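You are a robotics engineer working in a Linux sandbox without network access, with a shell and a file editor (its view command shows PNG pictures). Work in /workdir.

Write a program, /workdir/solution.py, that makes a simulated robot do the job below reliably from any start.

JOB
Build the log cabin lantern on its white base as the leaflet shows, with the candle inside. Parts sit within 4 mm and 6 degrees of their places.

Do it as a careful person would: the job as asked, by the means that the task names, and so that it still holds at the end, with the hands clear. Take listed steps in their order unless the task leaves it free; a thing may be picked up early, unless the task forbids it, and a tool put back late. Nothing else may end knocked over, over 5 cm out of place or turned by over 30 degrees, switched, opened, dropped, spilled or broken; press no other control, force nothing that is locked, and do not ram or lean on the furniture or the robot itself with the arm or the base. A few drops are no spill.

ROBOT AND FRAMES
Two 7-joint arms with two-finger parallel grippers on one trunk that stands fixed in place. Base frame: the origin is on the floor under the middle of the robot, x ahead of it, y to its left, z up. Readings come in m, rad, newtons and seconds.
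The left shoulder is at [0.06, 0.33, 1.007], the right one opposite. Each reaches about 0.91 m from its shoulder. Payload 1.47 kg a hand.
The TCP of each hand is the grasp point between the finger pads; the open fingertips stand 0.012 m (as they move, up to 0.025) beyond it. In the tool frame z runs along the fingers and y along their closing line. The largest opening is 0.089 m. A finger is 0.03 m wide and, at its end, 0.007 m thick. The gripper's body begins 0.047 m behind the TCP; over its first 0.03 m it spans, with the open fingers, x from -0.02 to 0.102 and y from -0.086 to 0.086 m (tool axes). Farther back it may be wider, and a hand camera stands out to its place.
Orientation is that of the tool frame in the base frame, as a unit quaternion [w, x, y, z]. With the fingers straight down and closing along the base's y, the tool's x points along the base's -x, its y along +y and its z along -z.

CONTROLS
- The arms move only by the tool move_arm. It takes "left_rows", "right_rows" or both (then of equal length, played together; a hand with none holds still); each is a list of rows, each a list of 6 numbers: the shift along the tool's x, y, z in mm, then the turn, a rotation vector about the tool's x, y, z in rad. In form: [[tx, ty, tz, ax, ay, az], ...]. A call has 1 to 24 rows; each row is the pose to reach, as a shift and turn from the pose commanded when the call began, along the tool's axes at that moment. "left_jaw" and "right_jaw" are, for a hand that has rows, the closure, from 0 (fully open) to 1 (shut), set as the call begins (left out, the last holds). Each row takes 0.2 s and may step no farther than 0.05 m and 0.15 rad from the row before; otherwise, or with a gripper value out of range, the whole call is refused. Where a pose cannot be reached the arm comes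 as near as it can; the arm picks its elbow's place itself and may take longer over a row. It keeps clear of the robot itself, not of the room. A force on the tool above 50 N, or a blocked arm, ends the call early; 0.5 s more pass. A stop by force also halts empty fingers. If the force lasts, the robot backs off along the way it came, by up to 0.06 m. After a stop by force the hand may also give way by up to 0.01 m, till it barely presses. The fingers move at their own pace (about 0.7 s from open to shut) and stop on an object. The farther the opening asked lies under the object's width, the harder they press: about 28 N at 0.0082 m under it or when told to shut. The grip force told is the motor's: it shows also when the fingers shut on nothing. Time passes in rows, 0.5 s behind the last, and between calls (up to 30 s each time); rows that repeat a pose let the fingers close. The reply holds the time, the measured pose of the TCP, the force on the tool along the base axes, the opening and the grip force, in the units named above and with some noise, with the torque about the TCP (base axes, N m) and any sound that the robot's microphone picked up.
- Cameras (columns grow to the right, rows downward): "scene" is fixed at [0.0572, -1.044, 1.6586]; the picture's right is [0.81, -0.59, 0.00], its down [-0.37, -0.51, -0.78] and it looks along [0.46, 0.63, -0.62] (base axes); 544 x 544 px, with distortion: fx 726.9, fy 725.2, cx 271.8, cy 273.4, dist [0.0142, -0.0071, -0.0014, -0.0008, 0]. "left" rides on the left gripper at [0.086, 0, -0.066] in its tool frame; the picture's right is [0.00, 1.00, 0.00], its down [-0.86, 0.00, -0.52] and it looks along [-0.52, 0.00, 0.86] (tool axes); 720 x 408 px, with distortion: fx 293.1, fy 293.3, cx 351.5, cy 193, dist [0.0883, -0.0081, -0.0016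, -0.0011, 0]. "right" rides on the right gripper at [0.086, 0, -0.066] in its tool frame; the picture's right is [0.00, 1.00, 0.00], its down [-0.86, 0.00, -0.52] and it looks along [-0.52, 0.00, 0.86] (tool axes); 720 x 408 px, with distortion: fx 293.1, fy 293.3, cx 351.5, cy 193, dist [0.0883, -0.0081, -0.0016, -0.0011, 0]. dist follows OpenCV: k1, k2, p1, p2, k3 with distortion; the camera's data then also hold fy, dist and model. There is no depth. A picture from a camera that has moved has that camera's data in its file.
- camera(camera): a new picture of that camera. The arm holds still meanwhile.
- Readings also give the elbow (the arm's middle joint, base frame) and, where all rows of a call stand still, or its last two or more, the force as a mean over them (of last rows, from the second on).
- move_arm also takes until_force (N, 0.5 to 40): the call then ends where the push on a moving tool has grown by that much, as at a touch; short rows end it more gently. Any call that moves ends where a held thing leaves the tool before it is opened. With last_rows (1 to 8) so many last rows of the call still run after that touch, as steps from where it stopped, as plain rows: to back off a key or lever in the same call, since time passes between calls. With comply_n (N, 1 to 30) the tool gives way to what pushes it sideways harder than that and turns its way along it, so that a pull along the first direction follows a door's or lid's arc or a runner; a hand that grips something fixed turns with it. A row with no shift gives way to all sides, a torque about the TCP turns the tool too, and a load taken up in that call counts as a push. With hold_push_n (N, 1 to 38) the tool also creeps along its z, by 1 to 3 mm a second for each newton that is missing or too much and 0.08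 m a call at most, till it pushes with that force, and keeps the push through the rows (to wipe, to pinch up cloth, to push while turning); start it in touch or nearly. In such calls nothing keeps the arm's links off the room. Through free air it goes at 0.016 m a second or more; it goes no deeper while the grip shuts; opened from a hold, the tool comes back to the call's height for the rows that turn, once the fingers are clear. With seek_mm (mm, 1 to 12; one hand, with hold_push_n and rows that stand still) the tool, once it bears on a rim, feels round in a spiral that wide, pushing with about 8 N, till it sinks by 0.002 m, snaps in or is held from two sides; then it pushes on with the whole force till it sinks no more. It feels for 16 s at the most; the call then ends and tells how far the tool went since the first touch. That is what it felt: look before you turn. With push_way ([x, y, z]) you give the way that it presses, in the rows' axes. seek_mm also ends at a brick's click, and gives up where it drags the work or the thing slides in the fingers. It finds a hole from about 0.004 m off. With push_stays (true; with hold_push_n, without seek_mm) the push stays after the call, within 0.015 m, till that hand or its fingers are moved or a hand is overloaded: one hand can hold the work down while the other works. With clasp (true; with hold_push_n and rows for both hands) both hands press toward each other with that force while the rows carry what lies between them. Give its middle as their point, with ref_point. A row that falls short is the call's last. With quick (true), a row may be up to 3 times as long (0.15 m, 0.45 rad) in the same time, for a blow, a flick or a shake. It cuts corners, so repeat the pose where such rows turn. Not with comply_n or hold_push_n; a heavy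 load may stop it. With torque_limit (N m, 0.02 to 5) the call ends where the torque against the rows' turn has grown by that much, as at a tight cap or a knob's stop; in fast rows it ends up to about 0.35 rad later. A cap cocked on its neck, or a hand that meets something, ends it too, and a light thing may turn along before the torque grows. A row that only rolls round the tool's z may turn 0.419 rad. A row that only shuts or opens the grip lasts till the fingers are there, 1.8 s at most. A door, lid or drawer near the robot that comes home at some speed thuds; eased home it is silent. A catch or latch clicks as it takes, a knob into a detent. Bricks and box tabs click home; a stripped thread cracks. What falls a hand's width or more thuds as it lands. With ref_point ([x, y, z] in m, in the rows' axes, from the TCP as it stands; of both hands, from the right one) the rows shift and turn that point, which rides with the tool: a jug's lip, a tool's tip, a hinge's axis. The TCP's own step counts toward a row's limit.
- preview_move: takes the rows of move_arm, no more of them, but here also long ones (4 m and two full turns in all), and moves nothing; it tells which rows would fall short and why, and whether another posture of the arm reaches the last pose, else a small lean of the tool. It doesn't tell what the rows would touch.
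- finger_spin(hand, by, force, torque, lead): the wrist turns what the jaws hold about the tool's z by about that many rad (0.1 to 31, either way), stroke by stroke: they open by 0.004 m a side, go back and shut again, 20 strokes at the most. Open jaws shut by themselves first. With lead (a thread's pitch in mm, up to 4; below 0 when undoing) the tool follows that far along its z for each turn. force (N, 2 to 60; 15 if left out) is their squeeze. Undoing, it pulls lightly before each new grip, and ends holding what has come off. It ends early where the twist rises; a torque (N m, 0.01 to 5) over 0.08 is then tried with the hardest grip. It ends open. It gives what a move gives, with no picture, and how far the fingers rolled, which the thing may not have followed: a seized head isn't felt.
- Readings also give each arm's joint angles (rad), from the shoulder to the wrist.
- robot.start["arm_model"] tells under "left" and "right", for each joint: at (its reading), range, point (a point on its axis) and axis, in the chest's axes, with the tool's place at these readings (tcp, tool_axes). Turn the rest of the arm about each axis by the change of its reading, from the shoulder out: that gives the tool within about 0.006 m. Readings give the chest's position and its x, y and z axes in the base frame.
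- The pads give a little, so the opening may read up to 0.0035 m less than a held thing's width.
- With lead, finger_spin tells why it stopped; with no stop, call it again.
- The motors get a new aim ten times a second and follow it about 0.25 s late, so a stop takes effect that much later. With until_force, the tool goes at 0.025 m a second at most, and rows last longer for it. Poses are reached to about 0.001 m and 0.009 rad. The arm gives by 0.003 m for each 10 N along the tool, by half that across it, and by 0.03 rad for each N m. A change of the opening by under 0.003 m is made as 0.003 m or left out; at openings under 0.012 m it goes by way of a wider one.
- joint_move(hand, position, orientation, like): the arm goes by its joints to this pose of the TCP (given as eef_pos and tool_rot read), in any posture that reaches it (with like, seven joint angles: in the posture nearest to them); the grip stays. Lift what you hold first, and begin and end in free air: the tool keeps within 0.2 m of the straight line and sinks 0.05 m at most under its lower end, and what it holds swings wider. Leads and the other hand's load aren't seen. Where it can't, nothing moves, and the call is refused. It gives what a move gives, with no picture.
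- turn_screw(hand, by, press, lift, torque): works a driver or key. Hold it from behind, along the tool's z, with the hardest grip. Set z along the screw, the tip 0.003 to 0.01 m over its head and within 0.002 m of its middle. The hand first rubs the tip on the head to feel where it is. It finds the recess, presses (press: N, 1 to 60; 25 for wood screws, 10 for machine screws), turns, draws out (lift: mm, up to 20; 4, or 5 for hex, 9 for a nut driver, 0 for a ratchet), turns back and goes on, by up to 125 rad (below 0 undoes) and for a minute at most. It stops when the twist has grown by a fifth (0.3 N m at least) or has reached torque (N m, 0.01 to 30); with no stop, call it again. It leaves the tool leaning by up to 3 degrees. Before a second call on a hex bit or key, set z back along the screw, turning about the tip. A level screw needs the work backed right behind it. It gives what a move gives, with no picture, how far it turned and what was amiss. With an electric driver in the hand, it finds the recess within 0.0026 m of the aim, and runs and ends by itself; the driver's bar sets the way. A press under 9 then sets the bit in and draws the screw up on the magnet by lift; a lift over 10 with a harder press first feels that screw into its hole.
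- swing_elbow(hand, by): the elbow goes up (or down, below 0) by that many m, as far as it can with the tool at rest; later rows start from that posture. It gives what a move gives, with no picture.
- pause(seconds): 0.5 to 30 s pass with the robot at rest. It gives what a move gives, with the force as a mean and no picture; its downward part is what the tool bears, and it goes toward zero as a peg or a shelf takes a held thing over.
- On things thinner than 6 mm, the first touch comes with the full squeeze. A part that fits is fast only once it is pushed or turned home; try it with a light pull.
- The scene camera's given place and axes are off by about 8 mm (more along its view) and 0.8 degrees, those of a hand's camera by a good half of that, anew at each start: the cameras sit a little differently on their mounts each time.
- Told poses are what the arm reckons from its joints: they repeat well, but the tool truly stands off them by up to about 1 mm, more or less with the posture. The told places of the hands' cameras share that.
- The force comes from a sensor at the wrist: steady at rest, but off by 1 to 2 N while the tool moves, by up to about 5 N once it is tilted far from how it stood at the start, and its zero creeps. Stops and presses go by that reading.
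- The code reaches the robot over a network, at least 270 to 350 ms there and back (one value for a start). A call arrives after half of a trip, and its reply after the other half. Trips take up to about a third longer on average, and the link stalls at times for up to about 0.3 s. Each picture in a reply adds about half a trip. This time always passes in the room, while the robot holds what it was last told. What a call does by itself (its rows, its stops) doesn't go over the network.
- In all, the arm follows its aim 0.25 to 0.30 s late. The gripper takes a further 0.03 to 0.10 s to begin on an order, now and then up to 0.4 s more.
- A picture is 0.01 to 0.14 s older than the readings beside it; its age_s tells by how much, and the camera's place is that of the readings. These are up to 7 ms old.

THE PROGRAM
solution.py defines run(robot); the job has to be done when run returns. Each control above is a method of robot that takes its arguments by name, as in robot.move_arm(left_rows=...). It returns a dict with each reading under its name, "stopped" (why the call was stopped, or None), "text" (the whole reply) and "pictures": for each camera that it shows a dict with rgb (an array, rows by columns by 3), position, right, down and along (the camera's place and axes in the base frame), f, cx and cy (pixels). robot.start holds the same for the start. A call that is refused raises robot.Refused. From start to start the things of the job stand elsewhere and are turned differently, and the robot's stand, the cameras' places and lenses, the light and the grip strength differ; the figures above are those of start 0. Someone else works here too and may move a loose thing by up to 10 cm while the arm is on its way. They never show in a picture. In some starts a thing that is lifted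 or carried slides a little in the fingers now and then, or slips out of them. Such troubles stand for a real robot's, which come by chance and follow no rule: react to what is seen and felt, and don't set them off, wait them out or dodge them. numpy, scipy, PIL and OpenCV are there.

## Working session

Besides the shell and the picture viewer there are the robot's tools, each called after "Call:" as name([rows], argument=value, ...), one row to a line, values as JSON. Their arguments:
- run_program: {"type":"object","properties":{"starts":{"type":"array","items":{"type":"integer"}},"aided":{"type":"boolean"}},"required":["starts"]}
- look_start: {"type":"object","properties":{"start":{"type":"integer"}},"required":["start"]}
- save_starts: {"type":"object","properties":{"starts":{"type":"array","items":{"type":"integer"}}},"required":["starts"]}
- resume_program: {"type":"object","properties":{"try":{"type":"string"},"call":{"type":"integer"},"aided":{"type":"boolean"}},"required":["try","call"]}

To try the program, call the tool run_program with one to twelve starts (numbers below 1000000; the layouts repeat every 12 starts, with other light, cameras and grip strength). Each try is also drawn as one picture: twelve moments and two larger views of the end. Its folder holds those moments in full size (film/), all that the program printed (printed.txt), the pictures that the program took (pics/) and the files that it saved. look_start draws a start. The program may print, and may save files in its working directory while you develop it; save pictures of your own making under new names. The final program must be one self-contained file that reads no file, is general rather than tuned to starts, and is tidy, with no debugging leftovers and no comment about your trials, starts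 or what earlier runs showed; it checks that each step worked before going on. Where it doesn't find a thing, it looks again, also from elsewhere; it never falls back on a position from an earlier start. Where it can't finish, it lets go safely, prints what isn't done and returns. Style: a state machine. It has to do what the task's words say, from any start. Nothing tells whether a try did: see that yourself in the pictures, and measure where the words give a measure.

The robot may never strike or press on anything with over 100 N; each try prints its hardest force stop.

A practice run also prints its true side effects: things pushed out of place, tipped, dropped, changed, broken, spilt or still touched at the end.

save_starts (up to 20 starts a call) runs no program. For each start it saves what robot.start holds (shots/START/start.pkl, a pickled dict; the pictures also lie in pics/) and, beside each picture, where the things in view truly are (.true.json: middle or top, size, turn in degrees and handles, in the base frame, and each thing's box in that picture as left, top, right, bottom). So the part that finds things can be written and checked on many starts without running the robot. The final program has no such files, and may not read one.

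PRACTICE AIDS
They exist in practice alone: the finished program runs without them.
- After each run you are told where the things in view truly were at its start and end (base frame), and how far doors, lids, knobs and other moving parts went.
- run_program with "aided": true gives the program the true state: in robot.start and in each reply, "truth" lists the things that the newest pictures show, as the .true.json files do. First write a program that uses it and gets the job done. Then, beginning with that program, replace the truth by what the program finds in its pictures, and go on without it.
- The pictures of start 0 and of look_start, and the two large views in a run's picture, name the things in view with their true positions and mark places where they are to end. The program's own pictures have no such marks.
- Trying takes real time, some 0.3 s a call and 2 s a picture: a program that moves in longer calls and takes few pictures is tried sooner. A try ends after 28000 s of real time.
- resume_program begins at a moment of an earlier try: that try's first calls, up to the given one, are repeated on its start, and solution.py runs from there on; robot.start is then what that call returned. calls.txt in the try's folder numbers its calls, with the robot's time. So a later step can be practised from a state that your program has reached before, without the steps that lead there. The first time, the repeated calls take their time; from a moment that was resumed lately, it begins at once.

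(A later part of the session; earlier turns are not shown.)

```bash
cd /workdir && cat src/c_holds.py src/d_chain.py
```

```text
# --------------------------------------------------------------------------------------
# The leaflet's steps, and the ways to hold each part
# --------------------------------------------------------------------------------------


@dataclass(eq=False)
class Seat:
    """A part's place on the base. `on` are the seats that bear it, `part` is what sits there."""

    kind: str
    local: np.ndarray
    on: list
    part: Thing = None


def leaflet_steps():
    def walls(kind, course, on):
        across = turn(EZ, 90) @ pose(70 * EY) if course % 2 else pose(50 * EY)
        return [Seat(kind, CABIN @ turn(EZ, yaw) @ pose(course * COURSE * EZ) @ across, on) for yaw in (0, 180)]

    steps, below = [[Seat("candle", CABIN, [])]], []
    for number, name in enumerate(["dark log", "short log", "pale log", "short log", "pale log", "gable"]):
        below = walls(name, number, below)
        steps.append(below)
    ridge = [Seat("ridge", CABIN @ pose(105.4 * EZ), below)]
    slope = pose((0, -80, 74.5)) @ turn(EX, 33.05) @ pose((0, 41.6, -7.1))
    boards = [Seat("board", CABIN @ turn(EZ, yaw) @ slope, below) for yaw in (0, 180)]
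    trees = [Seat("tree", CABIN @ pose((140, y, 0)), []) for y in (-48, 48)]
    return steps + [ridge, boards, trees + [Seat("chimney", CABIN @ pose(130.7 * EZ), ridge)]]


ROUND = ("candle", "tree", "chimney")


@lru_cache(maxsize=None)
def symmetries_of(kind):
    """The turns that leave a part looking the same."""
    turns = [turn(EZ, yaw) for yaw in range(0, 360, 15 if kind in ROUND else 180)]
    if kind.endswith("log"):
        turns += [t @ pose(2 * COURSE * EZ) @ turn(EX, 180) for t in turns]
    return np.array(turns)


def nearest_twin(kind, place, to):
    """Of the poses that look like this one, the one that is turned least from another."""
    twins = place @ symmetries_of(kind)
    twin = twins[np.sum(twins[:, :3, :3] * to[:3, :3], axis=(1, 2)).argmax()]
    return twin @ turn(EZ, heading(inverse(twin) @ to)) if kind in ROUND else twin


@lru_cache(maxsize=None)
def pad_point(lean, depth, width):
    """Where a contact lies on the pad (tool frame) when the leaning pad reaches that deep past it."""
    tip = fingertip(width)
    points = box(np.linspace(-15, 15, 61), [0], np.linspace(tip - 28, tip, 57))
    way = turn(EY, -lean)[:3, 2]
    short = (points @ way).max() - depth - points @ way
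    point = points[np.abs(short) < np.abs(short).min() + 0.5].mean(0)
    return point + way * ((points @ way).max() - depth - point @ way)


def pinch(centre, closing, inward, width, depth, leans, cost=0.0, exact=True):
    """Holds round one pair of contacts: (tool in the part's frame, width, cost, fit for a seat)."""
    frame = pose(centre, np.c_[np.cross(closing, inward), closing, inward])
    return [(frame @ turn(EZ, flip) @ turn(EY, lean) @ pose(-pad_point(lean, depth, width)),
             width, cost + 0.5 * (lean / 45) ** 2, exact) for flip in (0, 180) for lean in leans]


def log_holds(kind, rolled):
    """Holds of a log that lies rolled by so many degrees."""
    holds, leans, half = [], range(-60, 61, 10), 75 if kind == "short log" else 95
    for roll in range(-30, 31, 5):
        _, closing, up = turn(EX, roll - rolled)[:3, :3].T
        slant = np.radians(abs(roll))
        depth = (COURSE - 1.5 - (LOG_RADIUS + 10) * np.sin(slant)) / np.cos(slant)
        width = 2 * (COURSE if abs(closing[2]) > 0.96 else LOG_RADIUS)
        for x in range(55 - half, half - 54, 20):
            holds += pinch((x, 0, COURSE), closing, -up, width, round(depth, 1), leans,
                           (roll / 11) ** 2 + 0.3 * (x / 30) ** 2)
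    if rolled % 180 == 0:
        up = turn(EX, rolled)[:3, 2]
        for x in (6.4 - half, half - 6.4):
            holds += pinch((x, 0, COURSE) + 8.5 * up, EX, -up, 12.7, 2.2, leans, 3.0, False)
    return holds


def round_holds(height, width, depth, leans, cost=0.0, exact=True):
    return [hold for yaw in range(0, 180, 15)
            for hold in pinch(height * EZ, turn(EZ, yaw)[:3, 1], -EZ, width, depth, leans, cost, exact)]


@lru_cache(maxsize=None)
def holds_of(kind, rolled=0):
    leans, all_round = range(-60, 61, 10), range(-180, 180, 15)
    if kind.endswith("log"):
        holds = log_holds(kind, rolled)
    elif kind == "gable":
        holds = [hold for x in (-30, 0, 30)
                 for hold in pinch((x, 0, 42 - abs(x) / 3), EY, -EZ, 22.2, 14, all_round, abs(x) / 40)]
    elif kind == "ridge":
        holds = [hold for x in (-35, -18, 0, 18, 35)
                 for hold in pinch((x, 0, 15), EY, -EZ, 18, 10, leans, 0.3 * (x / 30) ** 2)]
        holds += round_holds(32, 8, 5.2, leans, 1.0, False)
    elif kind == "board":
        holds = [hold for x in (-30, 0, 30)
                 for hold in pinch((x, 0, 18), EY, -EZ, 14, 3.8, leans, 0.5 * (x / 30) ** 2)]
        holds += [hold for side in (-1, 1) for y in (-15, 0, 15)
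                  for hold in pinch((92 * side, y, 9.9), EZ, -side * EX, 5.6, 7, leans, 2 + abs(y) / 30)]
    else:
        height, width, depth = {"candle": (12, 38, 5.5), "tree": (40.5, 34, 9), "chimney": (33, 28.6, 10)}[kind]
        holds = round_holds(height, width, depth, range(-120, 121, 10))
    return Holds(*map(np.array, zip(*holds)))


@dataclass
class Holds:
    tools: np.ndarray
    widths: np.ndarray
    costs: np.ndarray
    exact: np.ndarray

    def only(self, chosen):
        return Holds(self.tools[chosen], self.widths[chosen], self.costs[chosen], self.exact[chosen])


def holds_at(kind, place):
    rolled = np.degrees(np.arctan2(place[2, 1], place[2, 2])) if kind.endswith("log") else 0
    return holds_of(kind, 5 * round(rolled / 5))


# --------------------------------------------------------------------------------------
# The robot's body: the hand's solids and the postures of an arm
# --------------------------------------------------------------------------------------

WIDEST = 88.8
CAMERA = pose((86, 0, -66)) @ turn(EY, -31.08) @ turn(EZ, 90)


def fingertip(opening):
    """How far the fingertips stand beyond the TCP; the fingers swing on links."""
    return np.sqrt(64.7 ** 2 - (opening / 2 - 5.5) ** 2) - 39.7


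@lru_cache(maxsize=None)
def hand_solids(opening):
    """The hand in the tool frame; the fingers' six solids come first."""
    tip, y = fingertip(opening), opening / 2
    link = [(y + 2, tip - 38), (y + 17, tip - 43), (y + 36, tip - 57),
            (y + 52 - opening / 10, tip - 62 - opening / 5), (50, -90), (min(y + 2, 20), -52)]
    finger = [box((-15, 15), (y, y + 7), (tip - 40, tip)),
              box((-9, 9), (y + 7, y + 12.5), (tip - 42, tip - 9)),
              np.array([(x, y, z) for x in (-14, 14) for y, z in link])]
    body = np.vstack([box((-x, x), (-y, y), [z]) for x, y, z in
                      ((22, 42, -47), (28, 53, -60), (35, 53, -120), (39, 44, -160))])
    camera = apply(CAMERA, box((-15, 15), (-15, 15), (-31, 0)))
    bracket = np.vstack([box((28, 40), (-8, 8), (-135, -112)), box((80, 90), (-8, 8), (-95, -84))])
    return [Solid(points, BLACK) for points in
            [part * [1, side, 1] for part in finger for side in (-1, 1)]
            + [body, camera, bracket, box((-57, -28), (-18, 18), (-127, -78)),
               turned([(53, -160), (48, -297)], sides=10)]]


def about_axis(axis, angles):
    return Rotation.from_rotvec(np.outer(angles, axis)).as_matrix()


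class Chain:
    """An arm whose joints, at zero readings, alternate between the chest's z and y axes."""

    def __init__(self, model, chest, side):
        self.range, self.side = np.array(model["range"]), side
        self.points, self.axes, carry = [], [], chest
        for point, axis, reading in zip(1000 * np.array(model["point"]), model["axis"], model["at"]):
            self.points.append(apply(carry, point))
            self.axes.append(carry[:3, :3] @ unit(np.array(axis)))
            carry = carry @ pose(point) @ turn(axis, -np.degrees(reading)) @ pose(-point)
        self.tool = carry @ pose(1000 * np.array(model["tcp"]), np.array(model["tool_axes"]).T)
        self.signs = np.sign(np.sum(self.axes, axis=1))
        self.shoulder = self.points[1]
        self.upper, self.fore = self.points[3] - self.shoulder, self.points[5] - self.points[3]
        self.wrist = apply(inverse(self.tool), self.points[5])
        self.length = np.linalg.norm(self.upper) + np.linalg.norm(self.fore)

    def place(self, joints):
        """The tool's pose, the elbow and the wrist at these joint angles."""
        carry, points = np.eye(4), []
        for point, axis, angle in zip(self.points, self.axes, joints):
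            points.append(apply(carry, point))
            carry = carry @ pose(point) @ turn(axis, np.degrees(angle)) @ pose(-point)
        return carry @ self.tool, points[3], points[5]

    def spare(self, tools):
        """About how much farther the arm could stretch than these tool poses need."""
        way = tools[..., :3, 3] + self.wrist[2] * tools[..., :3, 2] - self.shoulder
        along = np.sum(way * tools[..., :3, 2], -1)
        across = np.sqrt(np.maximum(np.sum(way * way, -1) - along ** 2, 0))
        return self.length - np.hypot(along, across - np.hypot(*self.wrist[:2]))

    def postures(self, tool):
        """Joint angles that reach the pose, with each one's elbow swing and spare length."""
        last = np.tile(np.radians(np.arange(-168, 168.1, 1.5)), 2)
        branch = np.repeat([-1, 1], len(last) // 2)
        hand = tool[:3, :3] @ self.tool[:3, :3].T @ about_axis(EZ, -last)
        way = tool[:3, 3] + hand @ (self.points[5] - self.tool[:3, 3]) - self.shoulder
        span, line = np.linalg.norm(way, axis=1), unit(way)
        a, b = np.linalg.norm(self.upper), np.linalg.norm(self.fore)
        bend = np.arccos(np.clip((span ** 2 - a * a - b * b) / (2 * a * b), -1, 1))
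        elbow = bend + np.arctan2(*self.upper[::2]) - np.arctan2(*self.fore[::2])
        slant = np.arctan2(*self.upper[::2]) + np.arctan2(b * np.sin(bend), a + b * np.cos(bend))
        hinge = hand[:, :, 1]
        share = np.sum(hinge * line, 1)
        across = hinge - share[:, None] * line
        cosine = -share / np.tan(elbow - slant) / np.maximum(np.linalg.norm(across, axis=1), 1e-9)
        sine = branch * np.sqrt(np.maximum(1 - cosine ** 2, 0))
        inward = cosine[:, None] * unit(across) + sine[:, None] * np.cross(line, unit(across))
        upper = np.stack([inward, np.cross(line, inward), line], 2) @ about_axis(EY, -slant)
        wrist = (upper @ about_axis(EY, elbow)).transpose(0, 2, 1) @ hand
        joints = self.signs * np.c_[
            np.arctan2(upper[:, 1, 2], upper[:, 0, 2]), np.arccos(np.clip(upper[:, 2, 2], -1, 1)),
            np.arctan2(upper[:, 2, 1], -upper[:, 2, 0]), elbow, np.arctan2(-wrist[:, 0, 1], wrist[:, 1, 1]),
            np.arctan2(-wrist[:, 2, 0], wrist[:, 2, 2]), last]
        outward = self.side * unit(np.cross(EZ, line))
        swing = np.degrees(np.arctan2(-np.sum(inward * outward, 1), -inward[:, 2] / np.hypot(*line.T[:2])))
        real = (np.abs(cosine) <= 1) & (span < self.length - 3)
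        real &= np.all((joints > self.range[:, 0] + 0.1) & (joints < self.range[:, 1] - 0.1), axis=1)
        return joints[real], swing[real], (self.length - span)[real]

    def posture(self, tool, near=None, weight=0.0):
        """The easiest posture for the pose and its strain; (None, inf) where there is none.

        With `near`, the way from those joint angles counts too, by that weight.
        """
        joints, swing, spare = self.postures(tool)
        if not len(joints):
            return None, np.inf
        margin = np.minimum(joints - self.range[:, 0], self.range[:, 1] - joints)
        strain = ((swing - 30) / 50) ** 2 + stretch(spare) + (np.maximum(0.6 - margin, 0) ** 2).sum(1) * 8
        strain += 15 * np.maximum(0.5 - joints[:, 5], 0) ** 2 + 4 * np.maximum(0.4 - joints[:, 1], 0) ** 2
        strain += np.maximum(np.abs(joints[:, 4]) - 1.8, 0) ** 2
        best = np.argmin(strain if near is None else strain + weight * np.sum((joints - near) ** 2, 1))
        return joints[best], strain[best]


def stretch(spare):
    """The strain of an arm that has so little length to spare."""
    return (np.maximum(30 - spare, 0) / 14) ** 2
```

```bash
cd /workdir && cat src/e_picture.py src/f_search.py
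```

```text
# --------------------------------------------------------------------------------------
# Pictures, and fitting the parts' edges to them
# --------------------------------------------------------------------------------------

TABLE = 740.0
WORK_AREA = np.array([(500, -620), (1000, -620), (1000, 560), (500, 560)])
WIDE_REACH = 7  # pixels; farther than this, edges are sought by colour instead of by contrast


def within(points, polygon, margin=0):
    """Which points lie, seen from above, that far inside an anticlockwise convex polygon."""
    outward = unit((np.roll(polygon, -1, 0) - polygon)[:, ::-1] * [1.0, -1.0])
    return np.all(points[..., :2] @ outward.T < np.sum(polygon * outward, 1) - margin, axis=-1)


@lru_cache(maxsize=None)
def pixel_rays(lens, height, width):
    """The rays of every second pixel, in the camera's frame, with z = 1."""
    fx, fy, cx, cy, *distortion = lens
    grid = np.mgrid[0:height:2, 0:width:2][::-1].reshape(2, -1).T.astype(float)
    flat = cv2.undistortPoints(grid[:, None], np.array([[fx, 0, cx], [0, fy, cy], [0, 0, 1]]),
                               np.array(distortion))[:, 0]
    return np.c_[flat, np.ones(len(flat))].reshape((height + 1) // 2, -1, 3)


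def told_tool(data):
    """The tool's pose that goes with a hand camera's picture, as the robot reckons it."""
    u, _, v = np.linalg.svd(np.c_[data["right"], data["down"], data["along"]])
    return pose(1000 * np.array(data["position"]), u @ v) @ inverse(CAMERA)


class Picture:
    """A hand camera's picture.

    `tool` and `mount` are guesses of the hand's pose and of how the camera sits off its
    place on it; `robot` lists (guess, solids) of the robot's parts that may be in view.
    """

    def __init__(self, data, tool, mount, robot):
        self.smooth = cv2.GaussianBlur(data["rgb"].astype(np.float32), (0, 0), 0.6)
        self.size = self.smooth.shape[:2]
        self.lens = (data["f"], data.get("fy", data["f"]), data["cx"], data["cy"], *data.get("dist", [0] * 5))
        self.tool, self.mount, self.robot = tool, mount, robot
        self.odds = None

    @cached_property
    def grain(self):
        """Edge directions as double angles, near full length where the edge is clear."""
        across, down = (cv2.Sobel(self.smooth, -1, *order, scale=1 / 8) for order in ((1, 0), (0, 1)))
        tensor = cv2.GaussianBlur(np.dstack([(across * across).sum(2), (down * down).sum(2),
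                                             (across * down).sum(2)]), (0, 0), 0.9)
        xx, yy, xy = tensor.transpose(2, 0, 1)
        return np.dstack([xx - yy, 2 * xy]) / (xx + yy + 60)[..., None]

    @property
    def pose(self):
        return self.tool.pose @ self.mount.local @ CAMERA

    @property
    def rays(self):
        return pixel_rays(self.lens, *self.size)

    def project(self, points):
        """Pixels of points given in the camera's frame, and which of them are in view."""
        fx, fy, cx, cy, k1, k2, p1, p2, k3 = self.lens
        depth = np.maximum(points[..., 2], 1)
        x, y = points[..., 0] / depth, points[..., 1] / depth
        r = np.minimum(x * x + y * y, 4)
        gain = 1 + r * (k1 + r * (k2 + r * k3))
        u = fx * (x * gain + 2 * p1 * x * y + p2 * (r + 2 * x * x)) + cx
        v = fy * (y * gain + 2 * p2 * x * y + p1 * (r + 2 * y * y)) + cy
        inside = (depth > 20) & (u > 3) & (u < self.size[1] - 4) & (v > 3) & (v < self.size[0] - 4)
        return np.stack([u, v], -1), inside

    def pixels(self, points):
        return self.project(apply(inverse(self.pose), points))

    def ground(self, height):
        """Where the rays of every second pixel meet the level plane at this height."""
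        rays = self.rays @ self.pose[:3, :3].T
        return self.pose[:3, 3] + rays * (height - self.pose[2, 3]) / np.minimum(rays[..., 2:], -0.01)

    def read_colours(self, things):
        """Sets the odds (-1 to 1) of each colour at every second pixel, judged against the grey mat."""
        logs = np.log(cv2.GaussianBlur(self.smooth, (0, 0), 0.8)[::2, ::2] + 4)
        bare = (self.render(things)[1] == MAT) & (np.ptp(logs, axis=2) < 0.3) & (logs[..., 1] > 3.8)
        near = bare & within(self.ground(TABLE), WORK_AREA)
        logs -= np.median(logs[near if near.sum() > 300 else bare | (bare.sum() < 300)], axis=0)
        red, blue, light = logs[..., 0] - logs[..., 1], logs[..., 2] - logs[..., 1], logs.mean(2)
        grey = np.minimum(0.11 - np.abs(red), 0.12 - np.abs(blue))
        mat = (bare & (grey > 0) & (np.abs(light) < 0.35)).astype(np.float32)
        lighter = light - cv2.GaussianBlur(light * mat, (0, 0), 14) / (cv2.GaussianBlur(mat, (0, 0), 14) + 0.01)
        brown = red + blue - 0.12 * light
        margins = {MAT: [grey, (0.25 - np.abs(lighter)) / 2],
                   WHITE: [0.15 - np.abs(red), blue + 0.1, (light - 0.3) / 3],
                   PALE: [red - 0.16, -brown, 0.55 - red],
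                   DARK: [red - 0.18, brown, 0.62 - red],
                   RED: [red - 0.55, brown],
                   GREEN: [-0.09 - red],
                   CREAM: [red + 0.06, 0.2 - red, -0.06 - blue, (light + 0.35) / 3],
                   GREY: [grey, np.maximum(lighter - 0.1, -0.03) / 3, (0.65 - light) / 3],
                   BLACK: [(-0.6 - light) / 3]}
        self.odds = np.array([np.clip(np.min(margins[colour], axis=0) / 0.05, -1, 1)
                              for colour in sorted(margins)], np.float32)
        patches = ndimage.label(self.odds[[GREY, CREAM, WHITE]].max(0) > 0)[0]
        self.odds[GREY][(patches > 0) & (np.bincount(patches.ravel())[patches] > 2000)] = -0.2

    def _solids(self, things):
        """Each solid that can hide something, with its pose in the camera's frame, a margin and its owner."""
        into = inverse(self.pose)
        for place, solids, margin, owner in ([(guess.pose, solids, 1.5, -1) for guess, solids in self.robot]
                                             + [(t.pose, t.shape.solids, -0.08, i) for i, t in enumerate(things)]):
            for solid in solids:
                yield solid, into @ place, margin, owner

    def hidden(self, points, things):
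        points = apply(inverse(self.pose), points)
        lengths, ways = np.linalg.norm(points, axis=1), unit(points)
        result = np.zeros(len(points), bool)
        for solid, place, margin, _ in self._solids(things):
            middle = apply(place, solid.middle)
            near = np.flatnonzero(~result & (middle @ middle - (ways @ middle) ** 2 < (solid.radius + 3) ** 2))
            if len(near):
                entry = solid.entry(inverse(place)[:3, 3], ways[near] @ place[:3, :3], margin)
                result[near] = entry < lengths[near] - 0.3
        return result

    def render(self, things):
        """Depth, colour and owner (an index into the things) of what is known, at every second pixel."""
        depth, colour, owner = (np.full(self.rays.shape[:2], value) for value in (np.inf, MAT, -1))
        for solid, place, margin, index in self._solids(things):
            corners = apply(place, solid.corners)
            if corners[:, 2].max() < 10:
                continue
            outline = self.project(corners)[0] / 2
            low, high = (np.clip(v, 0, 9999).astype(int) for v in (outline.min(0) - 9, outline.max(0) + 10))
            window = np.s_[low[1]:high[1], low[0]:high[0]]
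            rays = self.rays[window]
            if rays.size:
                entry = solid.entry(inverse(place)[:3, 3], rays.reshape(-1, 3) @ place[:3, :3],
                                    max(margin, 0.6)).reshape(rays.shape[:2])
                nearer = entry < depth[window]
                depth[window][nearer], colour[window][nearer], owner[window][nearer] = entry[nearer], solid.colour, index
        return depth, colour, owner

    def agreement(self, things):
        """For each thing: the sum of the odds of its colours where it should show, and that area."""
        _, colour, owner = self.render(things)
        shown = (owner >= 0) & (colour != MAT)
        odds = np.take_along_axis(self.odds, colour[None], 0)[0]
        return np.array([np.bincount(owner[shown], weights, len(things)) for weights in (odds[shown], None)])

    def outlines(self, things, others=()):
        """For each thing, the indices of its edge points that should show."""
        found = []
        for thing in things:
            shape = thing.shape
            way = apply(inverse(thing.pose), self.pose[:3, 3]) - shape.points
            left, right = np.sum(way * shape.left, 1), np.sum(way * shape.right, 1)
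            index = np.flatnonzero((left * right < 0) | (shape.sharp & (left > 0) & (right > 0)))
            found.append(index[self.pixels(apply(thing.pose, shape.points[index]))[1]])
        points = np.vstack([apply(t.pose, t.shape.points[i]) for t, i in zip(things, found)])
        hidden = self.hidden(points, [*things, *(t for t in others if t not in things)])
        return [i[~h] for i, h in zip(found, np.split(hidden, np.cumsum([len(i) for i in found])))]

    def match(self, thing, index, reach):
        """Looks across each edge point for the picture's edge.

        Gives the points, how their pixels move across the edge per mm, the offsets found and weights.
        """
        place = thing.pose
        points = apply(place, thing.shape.points[index])
        pixels = self.pixels(points)[0]
        slopes = np.stack([self.pixels(points + 0.1 * axis)[0] - pixels for axis in np.eye(3)], 2) / 0.1
        along = np.einsum("nij,nj->ni", slopes, thing.shape.tangents[index] @ place[:3, :3].T)
        length, along = np.linalg.norm(along, axis=1), unit(along)
        across = along[:, ::-1] * [1, -1]
        slopes = np.einsum("ni,nij->nj", across, slopes)
        steps = np.arange(-reach - 1, reach + 1.01, 0.5)
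        line = pixels[:, None] + steps[:, None] * across[:, None]
        if reach > WIDE_REACH:
            contrast = self._colour_drops(thing, index, line, slopes)
        else:
            profile = sum(cv2.remap(self.smooth, (line + k * along[:, None]).astype(np.float32), None,
                                    cv2.INTER_CUBIC, borderMode=cv2.BORDER_REPLICATE) for k in (-1, 0, 1)) / 3
            contrast = np.linalg.norm(profile[:, 2:] - profile[:, :-2], axis=2)
        steps = steps[2:-2]
        before, here, after = contrast[:, :-2], contrast[:, 1:-1], contrast[:, 2:]
        peaks = np.where((here >= before) & (here > after), np.sqrt(here), 0) * np.exp(-1.2 * (steps / reach) ** 2)
        best = np.arange(len(index)), peaks.argmax(1)
        bow = np.minimum(before[best] - 2 * here[best] + after[best], -1e-6)
        offsets = steps[best[1]] + 0.25 * np.clip((before[best] - after[best]) / bow, -1, 1)
        weights = np.clip((here[best] - 4) / 10, 0, 1) * (peaks[best] > 0) * np.minimum(1, length / 1.5)
        return points, slopes, offsets, weights

    def _colour_drops(self, thing, index, line, slopes):
        """Along lines across a thing's contour: how sharply its own colour ends there, going outward."""
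        shape, into = thing.shape, inverse(thing.pose)
        way = apply(into, self.pose[:3, 3]) - shape.points[index]
        contour = np.sum(way * shape.left[index], 1) * np.sum(way * shape.right[index], 1) < 0
        outward = np.sign(np.sum(slopes @ into[:3, :3].T * (shape.left + shape.right)[index], 1)) * contour
        u, v = np.clip(line / 2 + 0.5, 0, np.array(self.odds.shape[:0:-1]) - 1).astype(int).transpose(2, 0, 1)
        odds = ndimage.gaussian_filter1d(self.odds[shape.edge_colours[index, None], v, u], 4, axis=1)
        return np.maximum(60 * outward[:, None] * (odds[:, :-2] - odds[:, 2:]), 0)


def leverage(frame, points, slopes):
    """How pixels move with a twist of the frame that carries the points."""
    slopes = slopes @ frame[:3, :3]
    return np.c_[slopes, np.cross(apply(inverse(frame), points), slopes)]


def fit(pictures, things, free, reaches=(5, 3, 2, 1.5, 1.5), others=()):
    """Moves the guesses in `free`, each within about its spread, till the things' edges lie on
    the pictures' edges."""
    columns = {guess: 6 * i + np.arange(6) for i, guess in enumerate(free)}
    origins = {guess: inverse(guess.local if guess.nominal is None else guess.nominal) for guess in free}
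    prior = np.concatenate(list(free.values())) ** -2.0
    for turn_number, reach in enumerate(reaches):
        if turn_number % 3 == 0:
            outlines = [picture.outlines(things, others) for picture in pictures]
        normal = np.diag(prior)
        pull = -prior * np.concatenate([to_twist(origins[guess] @ guess.local) for guess in free])
        for picture, indices in zip(pictures, outlines):
            for thing, index in zip(things, indices):
                frames = [(guess, guess.pose, 1) for guess in thing.lineage if guess is not picture.tool]
                frames += [(picture.tool, picture.tool.pose, -1)] * (picture.tool not in thing.lineage)
                frames += [(picture.mount, picture.tool.pose @ picture.mount.local, -1)]
                frames = [entry for entry in frames if entry[0] in free]
                if len(index) < 5 or not frames:
                    continue
                points, slopes, offsets, weights = picture.match(thing, index, reach)
                weights = weights / (1 + (offsets / (0.3 * reach)) ** 2)
                rows = np.hstack([sign * leverage(frame, points, slopes) for _, frame, sign in frames])
                used = np.concatenate([columns[guess] for guess, _, _ in frames])
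                normal[np.ix_(used, used)] += rows.T @ (rows * weights[:, None])
                pull[used] += rows.T @ (weights * offsets)
        step = np.linalg.solve(normal, pull)
        for guess in free:
            guess.local = guess.local @ from_twist(step[columns[guess]])


# --------------------------------------------------------------------------------------
# Finding parts in pictures
# --------------------------------------------------------------------------------------


def ground_votes(pictures, colour):
    """A grid over the table, and in how many pictures each cell has this colour."""
    cells = np.mgrid[200:1400:4, -1100:1100:4].transpose(1, 2, 0)
    votes = np.zeros(cells.shape[:2], int)
    for picture in pictures:
        pixels, inside = picture.pixels(np.dstack([cells, np.full(votes.shape, TABLE)]))
        u, v = (pixels[inside] / 2).astype(int).T
        votes[inside] += picture.odds[colour, v, u] > 0.5
    return cells, votes


def largest_patch(cells, chosen, counted):
    """The convex outline of the connected patch of chosen cells that has most counted ones."""
    labels, _ = ndimage.label(ndimage.binary_opening(chosen, iterations=2))
    sizes = np.bincount(labels[counted & (labels > 0)], minlength=1)
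    if sizes.max() < 300:
        return None
    points = cells[labels == sizes.argmax()]
    return points[ConvexHull(points).vertices]


def find_mat(pictures):
    cells, votes = ground_votes(pictures, MAT)
    return largest_patch(cells, votes > 0, within(cells, WORK_AREA))


def find_leaflet(pictures, mat, known):
    """The leaflet, from the foot of the cream patch that hides the mat in every picture."""
    cells, cream = ground_votes(pictures, CREAM)
    hidden = (ground_votes(pictures, MAT)[1] < cream / 2) & within(cells, mat)
    outline = largest_patch(cells, ndimage.binary_closing(hidden, iterations=3), cream > 0)
    if outline is None:
        return None
    outline = cv2.approxPolyDP(outline[:, None].astype(np.int32), 10, True)[:, 0]
    sides = np.roll(outline, -1, 0) - outline
    foot = sides[:, 1].argmin()
    slant = np.degrees(np.arctan2(sides[foot, 0], -sides[foot, 1]))
    leaflet = Thing("leaflet", pose((*(outline[foot] + sides[foot] / 2), TABLE)) @ turn(EZ, slant))
    places = np.array([leaflet.pose @ pose(y * EY) for y in range(-200, 201, 4)])
    leaflet.put(places[Search(pictures, known).colour_score(leaflet.shape, places, 2500)[0].argmax()])
    fit(pictures, [leaflet], {leaflet: spread((10, 10, 0.1), (0.1, 0.1, 3))}, (12, 8, 5, 4, 3), known)
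    return leaflet


def find_base(pictures, mat):
    search = Search(pictures, [])
    for _ in range(4):
        bases = [Thing("base", place) for place in search.propose("base", lambda p: within(p, mat), "upright")]
        bases += [Thing("base", base.pose @ turn(EZ, 180)) for base in bases]
        for base in bases:
            fit(pictures, [base], {base: spread((20, 20, 0.1), (0.02, 0.02, 10))}, (30, 30, 20, 12, 8, 6))
        scores = [search.colour_score(base.shape, base.pose[None], 600)[0][0] for base in bases]
        if max(scores, default=0) > 0.55:
            return bases[np.argmax(scores)]
    return None


def find_mount(picture):
    """Sets how far the camera is shifted on its hand, from the open fingers in its picture."""
    fingers, robot, picture.robot = Thing("fingers", picture.tool.pose), picture.robot, []
    fit([picture], [fingers], {picture.mount: spread(4, 0.01)}, (40, 30, 20, 12, 8, 4, 3))
    picture.robot, picture.mount.nominal = robot, picture.mount.local


class Search:
    """Judges poses of a part against pictures, given the other things that are known."""

    def __init__(self, pictures, known):
        self.pictures, self.known = pictures, list(known)
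        self.drawn = [picture.render(known)[:2] for picture in pictures]
        self.chance = np.random.default_rng(len(known))

    def add(self, thing):
        self.known.append(thing)
        for picture, (depth, colour) in zip(self.pictures, self.drawn):
            new_depth, new_colour, _ = picture.render([thing])
            colour[new_depth < depth] = new_colour[new_depth < depth]
            np.minimum(depth, new_depth, out=depth)

    def colour_score(self, shape, poses, count=160):
        """How well each pose's skin matches unexplained colour, and how many views' worth of it shows."""
        skin, facing, colours = shape.skin[:count], shape.facing[:count], shape.colours[:count]
        total, seen = np.zeros((2, len(poses)))
        for picture, (depth, colour) in zip(self.pictures, self.drawn):
            into = (inverse(picture.pose) @ poses).astype(np.float32)
            middles = into[:, :3, :3] @ shape.middle + into[:, :3, 3]
            near = np.flatnonzero(np.all(np.abs(middles[:, :2]) < middles[:, 2:] * [1.2, 0.7] + shape.radius, 1))
            turns = into[near, :3, :3].transpose(0, 2, 1)
            points = skin.astype(np.float32) @ turns + into[near, None, :3, 3]
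            area = np.maximum(-np.sum(facing.astype(np.float32) @ turns * unit(points), 2), 0)
            pixels, inside = picture.project(points)
            u, v = np.where(inside[..., None], pixels / 2 + 0.5, 0).astype(int).transpose(2, 0, 1)
            gap, odds = depth[v, u] - points[..., 2], picture.odds[colours, v, u]
            odds = np.where(colour[v, u] == colours, np.where(gap < 6, -0.5, np.minimum(odds, 0.4)), odds)
            share = area * inside * (gap > -4) / (area.sum(1, keepdims=True) + 1e-6)
            total[near] += np.sum(share * odds, 1)
            seen[near] += share.sum(1)
        return total / (seen + 0.15), seen

    def _scatter(self, kind, count, lying):
        """Random poses that put a point of the part on a pixel of its colour."""
        shape, chance, rays = shape_of(kind), self.chance, []
        for picture, (depth, colour) in zip(self.pictures, self.drawn):
            spots = (picture.odds[shape.colour] > 0.6) & (colour != BLACK)
            spots &= (colour == MAT) | ((colour != shape.colour) & (lying == "piled"))
            ways = picture.rays[ndimage.binary_erosion(spots)] @ picture.pose[:3, :3].T
            rays.append(np.c_[np.tile(picture.pose[:3, 3], (len(ways), 1)), ways][ways[:, 2] < -0.2])
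        rays = np.vstack(rays)
        if not len(rays):
            return np.zeros((0, 4, 4))
        eyes, ways = np.split(chance.choice(rays, count), 2, axis=1)
        poses = from_twists(chance.uniform(0, 2 * np.pi, (count, 1)) * np.r_[0, 0, 0, EZ])
        if lying == "piled":
            poses = poses @ from_twists(chance.normal(size=(count, 6)) * spread(0, (15, 15, 0)))
        if lying != "upright":
            poses = poses @ chance.choice(rests_of(kind), count)
        poses[:, 2, 3] += TABLE + (lying == "piled") * 150 * chance.random(count) ** 2
        anchors = chance.choice(shape.skin[shape.colours == shape.colour], count)
        anchors = np.einsum("nij,nj->ni", poses[:, :3, :3], anchors) + poses[:, :3, 3]
        poses[:, :3, 3] += eyes + ways * (anchors[:, 2:] - eyes[:, 2:]) / ways[:, 2:] - anchors
        return poses

    def propose(self, kind, allowed, lying, count=4):
        """The best few distinct poses by colour, among those whose middles `allowed` accepts."""
        shape = shape_of(kind)
        poses = self._scatter(kind, 20000, lying)
        poses = poses[allowed(poses[:, :3, :3] @ shape.middle + poses[:, :3, 3])]
        poses = poses[:{"upright": 700, "fallen": 1500, "piled": 6000}[lying]]
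        if not len(poses):
            return []
        scores = self.colour_score(shape, poses, 80)[0]
        freedom = np.array([1, 1, 1, 2, 2, 1] if lying == "piled" else [1, 1, 0, 0, 0, 1])
        freedom = freedom / np.r_[1, 1, 1, [shape.radius] * 3] * np.sqrt(shape.radius / 80)
        for size, keep in ((14, 24), (12, 20), (10, 16), (7, 12), (5, 8), (3, 5), (2, 3), (1.2, 2)):
            keep = (keep + count) * (3 if lying == "piled" else 1)
            poses = self._distinct(shape, poses, scores, keep)
            moves = from_twists((self.chance.normal(size=(len(poses), 16, 6)) * size * freedom
                                 * (np.arange(16) > 0)[:, None]).reshape(-1, 6))
            poses = np.repeat(poses, 16, axis=0)
            middles = poses[:, :3, :3] @ shape.middle + poses[:, :3, 3]
            moves[:, :3, 3] += middles - np.einsum("nij,nj->ni", moves[:, :3, :3], middles)
            poses = moves @ poses
            scores = self.colour_score(shape, poses)[0] - ~allowed(middles)
        return list(self._distinct(shape, poses[scores > 0.05], scores[scores > 0.05], count))

    @staticmethod
    def _distinct(shape, poses, scores, count):
        poses = poses[np.argsort(-scores)]
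        marks = np.c_[poses[:, :3, :3] @ shape.middle + poses[:, :3, 3], 25 * poses[:, 2, :3] * [1, 0, 1]]
        chosen, left = [], np.arange(len(poses))
        while len(left) and len(chosen) < count:
            chosen.append(left[0])
            left = left[np.linalg.norm(marks[left] - marks[left[0]], axis=1) > 6 + shape.radius / 4]
        return poses[chosen]

    def align(self, thing, sizes, pivot=None):
        """Moves a thing, by up to about twice these sizes of twist about a pivot, onto edges and colour."""
        shape, views = thing.shape, []
        pivot = pose(shape.middle) if pivot is None else pivot
        for picture in self.pictures:
            index = picture.outlines([thing], self.known)[0]
            lengthwise = np.abs(shape.tangents[index, 0]) > 0.999
            index = np.r_[index[lengthwise][:50], index[~lengthwise][:70]]
            if len(index) > 10:
                ends = apply(thing.pose, shape.points[index] + 0.5 * np.array([[[0]], [[1]]]) * shape.tangents[index])
                x, y = unit(np.diff(picture.pixels(ends)[0], axis=0)[0]).T
                views.append((picture, shape.points[index], np.c_[y * y - x * x, -2 * x * y]))
        if not views:
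            return
        twists = np.zeros((1, 6))
        for scale, children, keep in ((1, 500, 12), (0.4, 30, 8), (0.2, 30, 4), (0.1, 30, 2), (0.04, 40, 1)):
            steps = self.chance.normal(size=(len(twists), children, 6)) * (np.arange(children) > 0)[:, None]
            twists = (twists[:, None] + steps * scale * sizes).reshape(-1, 6)
            poses = thing.pose @ pivot @ from_twists(twists) @ inverse(pivot)
            edges = 0
            for picture, points, directions in views:
                into = inverse(picture.pose) @ poses
                pixels = picture.project(points @ into[:, :3, :3].transpose(0, 2, 1) + into[:, None, :3, 3])[0]
                edges += np.sum(cv2.remap(picture.grain, pixels.astype(np.float32), None, cv2.INTER_LINEAR)
                                * directions, axis=(1, 2))
            scores = edges / sum(len(view[1]) for view in views) + 0.7 * self.colour_score(shape, poses)[0]
            scores -= 0.006 * np.sum((twists / np.maximum(sizes, 1e-6)) ** 2, 1)
            best = np.argsort(-scores)[:keep]
            twists = twists[best]
        thing.put(poses[best[0]])

    def settle(self, thing, lying):
        """Sharpens a rough pose and gives its support."""
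        if lying == "piled":
            self.align(thing, spread(3, (10, 3, 3)))
        elif lying == "upright":
            self.align(thing, spread((4, 2, 0), (0, 0, 2)))
        else:
            self.align(thing, spread(1.5, (6, 1.5, 1.5)))
        sizes = spread((2, 2, 0.2), (0.1, 0.1, 2)) if lying == "upright" else spread(1.5, (8, 2, 2))
        fit(self.pictures, [thing], {thing: sizes}, (3, 2, 1.5), self.known)
        return self.support(thing)

    def collect(self, kinds, allowed, lying, bar):
        """Finds as many as it can of the listed kinds, best supported first, and adds them to the known."""
        pool = [Thing(kind, place) for kind in dict.fromkeys(kinds)
                for place in self.propose(kind, allowed, lying, kinds.count(kind) + 2)]
        supports = {thing: self.settle(thing, lying) for thing in pool}
        wanted, found = list(kinds), []
        for thing in sorted(pool, key=lambda t: -supports[t].worth):
            if thing.kind in wanted and supports[thing].clears(bar) and self.support(thing).clears(bar):
                wanted.remove(thing.kind)
                found.append(thing)
                self.add(thing)
        return found

    def support(self, thing):
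        """The share of its edges that the pictures bear out, its colour score, and how much of it shows."""
        hits, counts = np.zeros(2), np.zeros(2)
        for picture in self.pictures:
            index = picture.outlines([thing], self.known)[0]
            if len(index) > 5:
                _, _, offsets, weights = picture.match(thing, index, 2)
                lengthwise = (np.abs(thing.shape.tangents[index, 0]) > 0.999).astype(int)
                hits += np.bincount(lengthwise, np.minimum(2 * weights, 1) * (np.abs(offsets) < 0.9), 2)
                counts += np.bincount(lengthwise, minlength=2)
        share = np.min((hits + 10 * hits.sum() / (counts.sum() + 10)) / (counts + 10))
        colour, seen = self.colour_score(thing.shape, thing.pose[None], 600)
        return Support(share, colour[0], seen[0])


@dataclass
class Support:
    edges: float
    colour: float
    seen: float

    @property
    def worth(self):
        return self.edges + 0.5 * self.colour

    def clears(self, bar):
        return self.edges >= bar and self.colour > 0.15 and self.seen > 0.3
```

```bash
cd /workdir && cat src/g_arm.py src/h_plan.py
```

```text
# --------------------------------------------------------------------------------------
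# An arm
# --------------------------------------------------------------------------------------


def line_of(start, end, step):
    """Poses from just after the start to the end, at most a step (mm) and 7 degrees apart."""
    distance, angle = apart(start, end)
    count = int(max(distance / step, angle / 7)) + 1
    return [between(start, end, (i + 1) / count) for i in range(count)]


class Arm:
    """`tool` is a guess carried by the told pose, so that pictures can correct it."""

    def __init__(self, robot, name):
        start, self.side = robot.start, 1 if name == "left" else -1
        chest = pose(1000 * np.array(start["chest position"]), np.array(start["chest axes"]).T)
        self.robot, self.name = robot, name
        self.chain = Chain(start["arm_model"][name], chest, self.side)
        self.park = pose((450, 450 * self.side, 980)) @ turn(EX, 180)
        self.tool, self.mount, self.grip = Guess(), Guess(nominal=np.eye(4)), Guess()
        self._read(start)

    def _read(self, reply):
        def reading(name):
            return np.array(reply[f"{self.name}_{name}"], float)

        rotation = Rotation.from_quat(np.roll(reading("tool_rot"), -1)).as_matrix()
        self._stand(pose(1000 * reading("eef_pos"), rotation))
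        self.joints, self.force = reading("joint angles"), reading("force")
        self.opening = min(1000 * float(reading("grip_width")), WIDEST)
        return reply["stopped"]

    def _stand(self, told):
        self.tool = self.grip.carrier = Guess(self.tool.local, Guess(told), nominal=np.eye(4))

    def follow(self, poses, opening=None, **options):
        """Takes the tool through the poses. Gives why it was stopped, or None."""
        if opening is not None:
            options[f"{self.name}_jaw"] = float(np.clip(1 - opening / WIDEST, 0, 1))
        for first in range(0, len(poses), 24):
            rows = [to_twist(inverse(self.tool.pose) @ place).tolist() for place in poses[first:first + 24]]
            stopped = self._read(self.robot.move_arm(**{f"{self.name}_rows": rows}, **options))
            if stopped:
                return stopped
        return None

    def go(self, place, step=20, opening=None, **options):
        return self.follow(line_of(self.tool.pose, place, step), opening, **options)

    def set_opening(self, opening):
        return self.follow([self.tool.pose], opening)

    def swing(self, joints):
        """Goes to a posture by the joints; where that is refused, the tool takes the same way by rows."""
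        place = self.chain.place(joints)[0]
        quaternion = np.roll(Rotation.from_matrix(place[:3, :3]).as_quat(), 1)
        try:
            reply = self.robot.joint_move(hand=self.name, position=(place[:3, 3] / 1000).tolist(),
                                          orientation=quaternion.tolist(), like=joints.tolist())
        except self.robot.Refused:
            places = [self.tool.pose] + [self.chain.place(q)[0] for q in np.linspace(self.joints, joints, 9)[1:]]
            return self.follow([p for a, b in zip(places, places[1:]) for p in line_of(a, b, 35)])
        self.tool = Guess()
        return self._read(reply)

    def look(self, other):
        data = self.robot.camera(camera=self.name)["pictures"][self.name]
        self._stand(told_tool(data))
        return Picture(data, self.tool, self.mount, [(self.tool, hand_solids(round(self.opening))[:6]),
                                                     (other.tool, hand_solids(round(other.opening)))])

    def view(self, eye, target, yaw):
        """The tool's pose that puts the camera at the eye, looking at the target."""
        along = unit(np.subtract(target, eye))
        right = unit(np.cross(along, turn(EZ, yaw)[:3, 0]))
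        return pose(eye, np.c_[right, np.cross(along, right), along]) @ inverse(CAMERA)


# --------------------------------------------------------------------------------------
# Planning: free ways for the arm, and transfers of a part
# --------------------------------------------------------------------------------------

PLAY = 9  # how much wider than a part the fingers open to take it or let it go
LIFT = 40


class Room:
    """The table and some things on it, as obstacles."""

    FAR = 40.0

    def __init__(self, things):
        self.clouds = [apply(thing.pose, thing.shape.cloud) for thing in things]
        self.middles = np.array([thing.middle for thing in things]).reshape(-1, 3)
        self.radii = np.array([thing.shape.radius for thing in things])

    def _near(self, middles, radii, limit):
        spans = np.linalg.norm(self.middles[:, None] - middles, axis=2) - self.radii[:, None] - radii
        return np.vstack([np.zeros((0, 3))] + [self.clouds[i] for i in np.flatnonzero(spans.min(1) < limit)])

    def gap(self, place, solids, limit=FAR):
        """The least distance from the solids, at this pose, to anything; at most the limit."""
        middles, radii = np.array([s.middle for s in solids]), np.array([s.radius for s in solids])
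        corners = np.vstack([s.corners for s in solids])
        points = apply(inverse(place), self._near(apply(place, middles), radii, limit))
        points = points[np.all((points > corners.min(0) - limit) & (points < corners.max(0) + limit), 1)]
        least = min(limit, apply(place, corners)[:, 2].min() - TABLE)
        for solid in solids:
            close = points[np.sum((points - solid.middle) ** 2, 1) < (solid.radius + max(least, 0)) ** 2]
            least = min(least, solid.distance(close).min(initial=limit))
        return least

    def forearm_gap(self, elbow, wrist):
        middles = np.linspace(wrist, elbow, 8)
        points = self._near(middles, np.full(8, 60), self.FAR)[::4]
        spans = np.linalg.norm(points[:, None] - middles, axis=2)
        return min(spans.min(initial=np.inf), middles[:, 2].min() - TABLE) - 60


class Router:
    """Finds postures to pass through, by the joints, with the hand and its load clear of the room."""

    LEVERS = np.array([700, 700, 450, 450, 330, 330, 130])
    MARGIN = 18

    def __init__(self, room, arm, load=None):
        self.room, self.chain, self.hand = room, arm.chain, hand_solids(round(arm.opening))
        self.load = load and (inverse(arm.tool.pose) @ load.pose, load.shape.solids)

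    def gap(self, joints):
        tool, elbow, wrist = self.chain.place(joints)
        gaps = [self.room.gap(tool, self.hand), self.room.forearm_gap(elbow, wrist)]
        if self.load:
            gaps.append(self.room.gap(tool @ self.load[0], self.load[1]))
        return min(gaps)

    def clear(self, start, end):
        """Whether the way keeps the margin; near an end it may be as close as that end is."""
        length, done = np.abs(end - start) @ self.LEVERS + 1, 0
        first, last = self.gap(start), self.gap(end)
        while done < length:
            needed = min(self.MARGIN, first + 0.04 * done, last + 0.04 * (length - done)) - 2
            room = self.gap(start + (end - start) * done / length) - needed
            if room < 0:
                return False
            done += 12 + 1.5 * room
        return True

    def raised(self, joints, height):
        """The posture that has the tool at that height, drawn in if the arm is too short for it."""
        tool = self.chain.place(joints)[0]
        tool[2, 3] = max(tool[2, 3], height)
        inward = unit((self.chain.shoulder - tool[:3, 3]) * [1, 1, 0])
        for pull in range(0, 150, 15):
            if self.chain.spare(shifted(tool, pull * inward)) > 14:
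                return self.chain.posture(shifted(tool, pull * inward), joints, 6)[0]
        return None

    def route(self, start, end):
        """The postures to go through, the end included; None where no way was found."""
        if self.clear(start, end):
            return [end]
        lowest = min(self.chain.place(joints)[0][2, 3] for joints in (start, end))
        for rise in (30, 60, 90, 130, 180, 250):
            up, down = (self.raised(joints, lowest + rise) for joints in (start, end))
            for stops in ([up], [down], [up, down]):
                if all(q is not None and self.gap(q) > self.MARGIN for q in stops):
                    postures = [start, *stops, end]
                    if all(self.clear(a, b) for a, b in zip(postures, postures[1:])):
                        return postures[1:]
        return None


@dataclass
class Access:
    """How a hand gets to a part's place: the tool's pose there, and the poses and postures
    in free air from which it comes and to which it goes, empty and loaded."""

    tool: np.ndarray
    strain: float
    empty: np.ndarray
    empty_joints: np.ndarray
    loaded: np.ndarray
    loaded_joints: np.ndarray


@dataclass
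class Transfer:
    part: Thing
    arm: Arm
    hold: np.ndarray
    width: float
    pick: Access
    goal: np.ndarray
    drop: Access
    cost: float


class Planner:
    """Plans transfers of one part among the other things."""

    def __init__(self, arms, part, others, mat):
        self.arms, self.part, self.others, self.mat = arms, part, others, mat
        self.room = Room(others)

    @staticmethod
    def rough_costs(arm, places, holds):
        """For each place and hold: the strain by reach and view alone; inf where the table is in the way."""
        tools = places[:, None] @ holds.tools
        lowest = np.empty(tools.shape[:2])
        for width in np.unique(holds.widths):
            corners = np.vstack([s.corners for s in hand_solids(round(width))[:4] + hand_solids(round(width))[6:8]])
            rows = tools[:, holds.widths == width, 2]
            lowest[:, holds.widths == width] = (rows[..., :3] @ corners.T).min(-1) + rows[..., 3]
        spare = arm.chain.spare(tools)
        costs = stretch(spare) + (np.maximum(70 - tools[..., 2, :3] @ CAMERA[:3, 3], 0) / 30) ** 2
        return np.where((spare > 6) & (lowest > TABLE + 0.3), costs, np.inf)

    def access(self, arm, place, hold, width, near=None):
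        """None where the hand cannot take or leave the part at this place with this hold."""
        tool, hand = place @ hold, hand_solids(round(width + PLAY))
        room = Room([Thing(self.part.kind, place)])
        if self.room.gap(tool, hand[:4], 3) < 0.2 or room.gap(tool, hand[4:], 6) < 3:
            return None
        leeway = self.room.gap(tool, hand[4:], 16)
        if leeway < 4:
            return None
        joints, strain = arm.chain.posture(tool, near, 0.15)
        if joints is None or self.room.forearm_gap(*arm.chain.place(joints)[1:]) < 10:
            return None
        loaded = shifted(tool, LIFT * EZ)
        loaded_joints, loaded_strain = arm.chain.posture(loaded, joints, 10)
        if loaded_joints is None or np.abs(loaded_joints - joints).max() > 0.6:
            return None
        if min(self.room.gap(shifted(tool, rise * EZ), hand, 3) for rise in (10, 25, LIFT)) < 1:
            return None
        upward = unit(EZ - tool[2, 1] * tool[:3, 1])
        for way in (upward, unit(upward - tool[:3, 2]), -tool[:3, 2]):
            for distance in range(10, 100, 10):
                empty = shifted(tool, distance * way)
                gap = min(r.gap(empty, hand, 14) for r in (room, self.room))
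                if gap < 1.5 or gap > 12:
                    break
            empty_joints, empty_strain = arm.chain.posture(empty, joints, 10) if gap > 12 else (None, 0)
            if empty_joints is not None and np.abs(empty_joints - joints).max() < 0.6:
                strain = max(strain, loaded_strain, empty_strain) + ((16 - leeway) / 5) ** 2
                return Access(tool, strain, empty, empty_joints, loaded, loaded_joints)
        return None

    def best(self, start, goals, extras, holds, vet=lambda index: 0.0, checks=400):
        """The cheapest transfer from the start to one of the goals, each of which has an extra cost.

        `vet` gives a goal's further cost, and is asked only once a transfer to it has been found.
        """
        options = []
        for number, arm in enumerate(self.arms):
            at_start = self.rough_costs(arm, start[None], holds)[0] + holds.costs
            usable = np.argsort(at_start)[:min(np.isfinite(at_start).sum(), 150000 // len(goals))]
            turns = np.arccos(np.clip((np.sum(goals[:, :3, :3] * start[:3, :3], (1, 2)) - 1) / 2, -1, 1))
            costs = self.rough_costs(arm, goals, holds.only(usable)) + at_start[usable]
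            costs += (extras + 0.1 * turns ** 2)[:, None]
            goal, hold = np.nonzero(np.isfinite(costs))
            options.append(np.c_[costs[goal, hold], np.full(len(goal), number), goal, usable[hold]])
        options = np.vstack(options)
        picks, vetted, best = {}, {}, None
        for cost, *indices in options[np.argsort(options[:, 0])]:
            number, goal, index = map(int, indices)
            arm, hold, width = self.arms[number], holds.tools[index], holds.widths[index]
            if checks < 0 or (best and cost > best.cost - 0.3):
                break
            if (number, index) not in picks:
                picks[number, index], checks = self.access(arm, start, hold, width), checks - 1
            pick = picks[number, index]
            if pick is None or vetted.get(goal) == np.inf:
                continue
            drop, checks = self.access(arm, goals[goal], hold, width, pick.loaded_joints), checks - 1
            if drop:
                vetted[goal] = vetted[goal] if goal in vetted else vet(goal)
                cost += vetted[goal] + 0.5 * (pick.strain + drop.strain)
                cost += 0.1 * np.abs(pick.loaded_joints - drop.loaded_joints).max() ** 2
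                if cost < (best.cost if best else np.inf):
                    best, checks = Transfer(self.part, arm, hold, width, pick, goals[goal], drop, cost), min(checks, 100)
        return best

    def direct(self, start, seat):
        holds, goals = holds_at(self.part.kind, start), seat @ symmetries_of(self.part.kind)
        return self.best(start, goals, np.zeros(len(goals)), holds.only(holds.exact))

    def free_places(self, rest):
        """Some poses on the mat, of the part lying like this, with room round them; and their costs."""
        taken = np.zeros((400, 400), bool)
        for cloud in self.room.clouds:
            taken[tuple(np.clip((cloud[:, :2] + (0, 800)) // 4, 0, 399).astype(int).T)] = True
        room = 4 * ndimage.distance_transform_edt(~taken)
        spots, places, costs = box(range(520, 800, 20), range(-600, 601, 20), [TABLE]), [], []
        for yaw in range(0, 360, 30):
            lying = turn(EZ, yaw) @ rest
            points = spots[:, None] + apply(lying, self.part.shape.skin[:60])
            gaps = room[tuple(((points[..., :2] + (0, 800)) // 4).astype(int).transpose(2, 0, 1))].min(1)
            cost = np.linalg.norm(spots - self.part.middle, axis=1) / 300 + np.maximum(60 - gaps, 0) / 25
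            cost[(gaps < 22) | ~within(points, self.mat, 25).all(1)] = np.inf
            for _ in range(6):
                if np.isfinite(cost.min()):
                    places.append(shifted(lying, spots[cost.argmin()]))
                    costs.append(cost.min())
                    cost[np.linalg.norm(spots - spots[cost.argmin()], axis=1) < 70] = np.inf
        return np.array(places).reshape(-1, 4, 4), np.array(costs)

    def staged(self, seat, spare_seats):
        """A transfer to a place (on the mat, or a spare seat) from which the part can go to its seat."""
        kind, start = self.part.kind, self.part.pose
        twins = symmetries_of(kind)
        places, extras = self.free_places(nearest_twin(kind, np.eye(4), start))
        if len(spare_seats):
            places = np.vstack([places] + [place @ twins for place in spare_seats])
            extras = np.r_[extras, np.zeros(len(places) - len(extras))]
        onward = np.full(len(places), np.inf)
        holds = holds_of(kind).only(holds_of(kind).exact)
        for arm in self.arms:
            at_seat = self.rough_costs(arm, seat @ twins, holds).min(0) + holds.costs
            usable = np.argsort(at_seat)[:400]
            for twin in twins[::len(twins) // 2] if kind in ROUND else twins:
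                costs = self.rough_costs(arm, places @ twin, holds.only(usable)) + at_seat[usable]
                onward = np.minimum(onward, costs.min(1, initial=np.inf))
        places, extras, onward = (array[np.isfinite(onward)] for array in (places, extras, onward))
        if not len(places):
            return None

        def vet(index):
            second = self.direct(places[index], seat)
            return second.cost - onward[index] if second else np.inf

        return self.best(start, places, 3 + extras + onward, holds_at(kind, start), vet)
```

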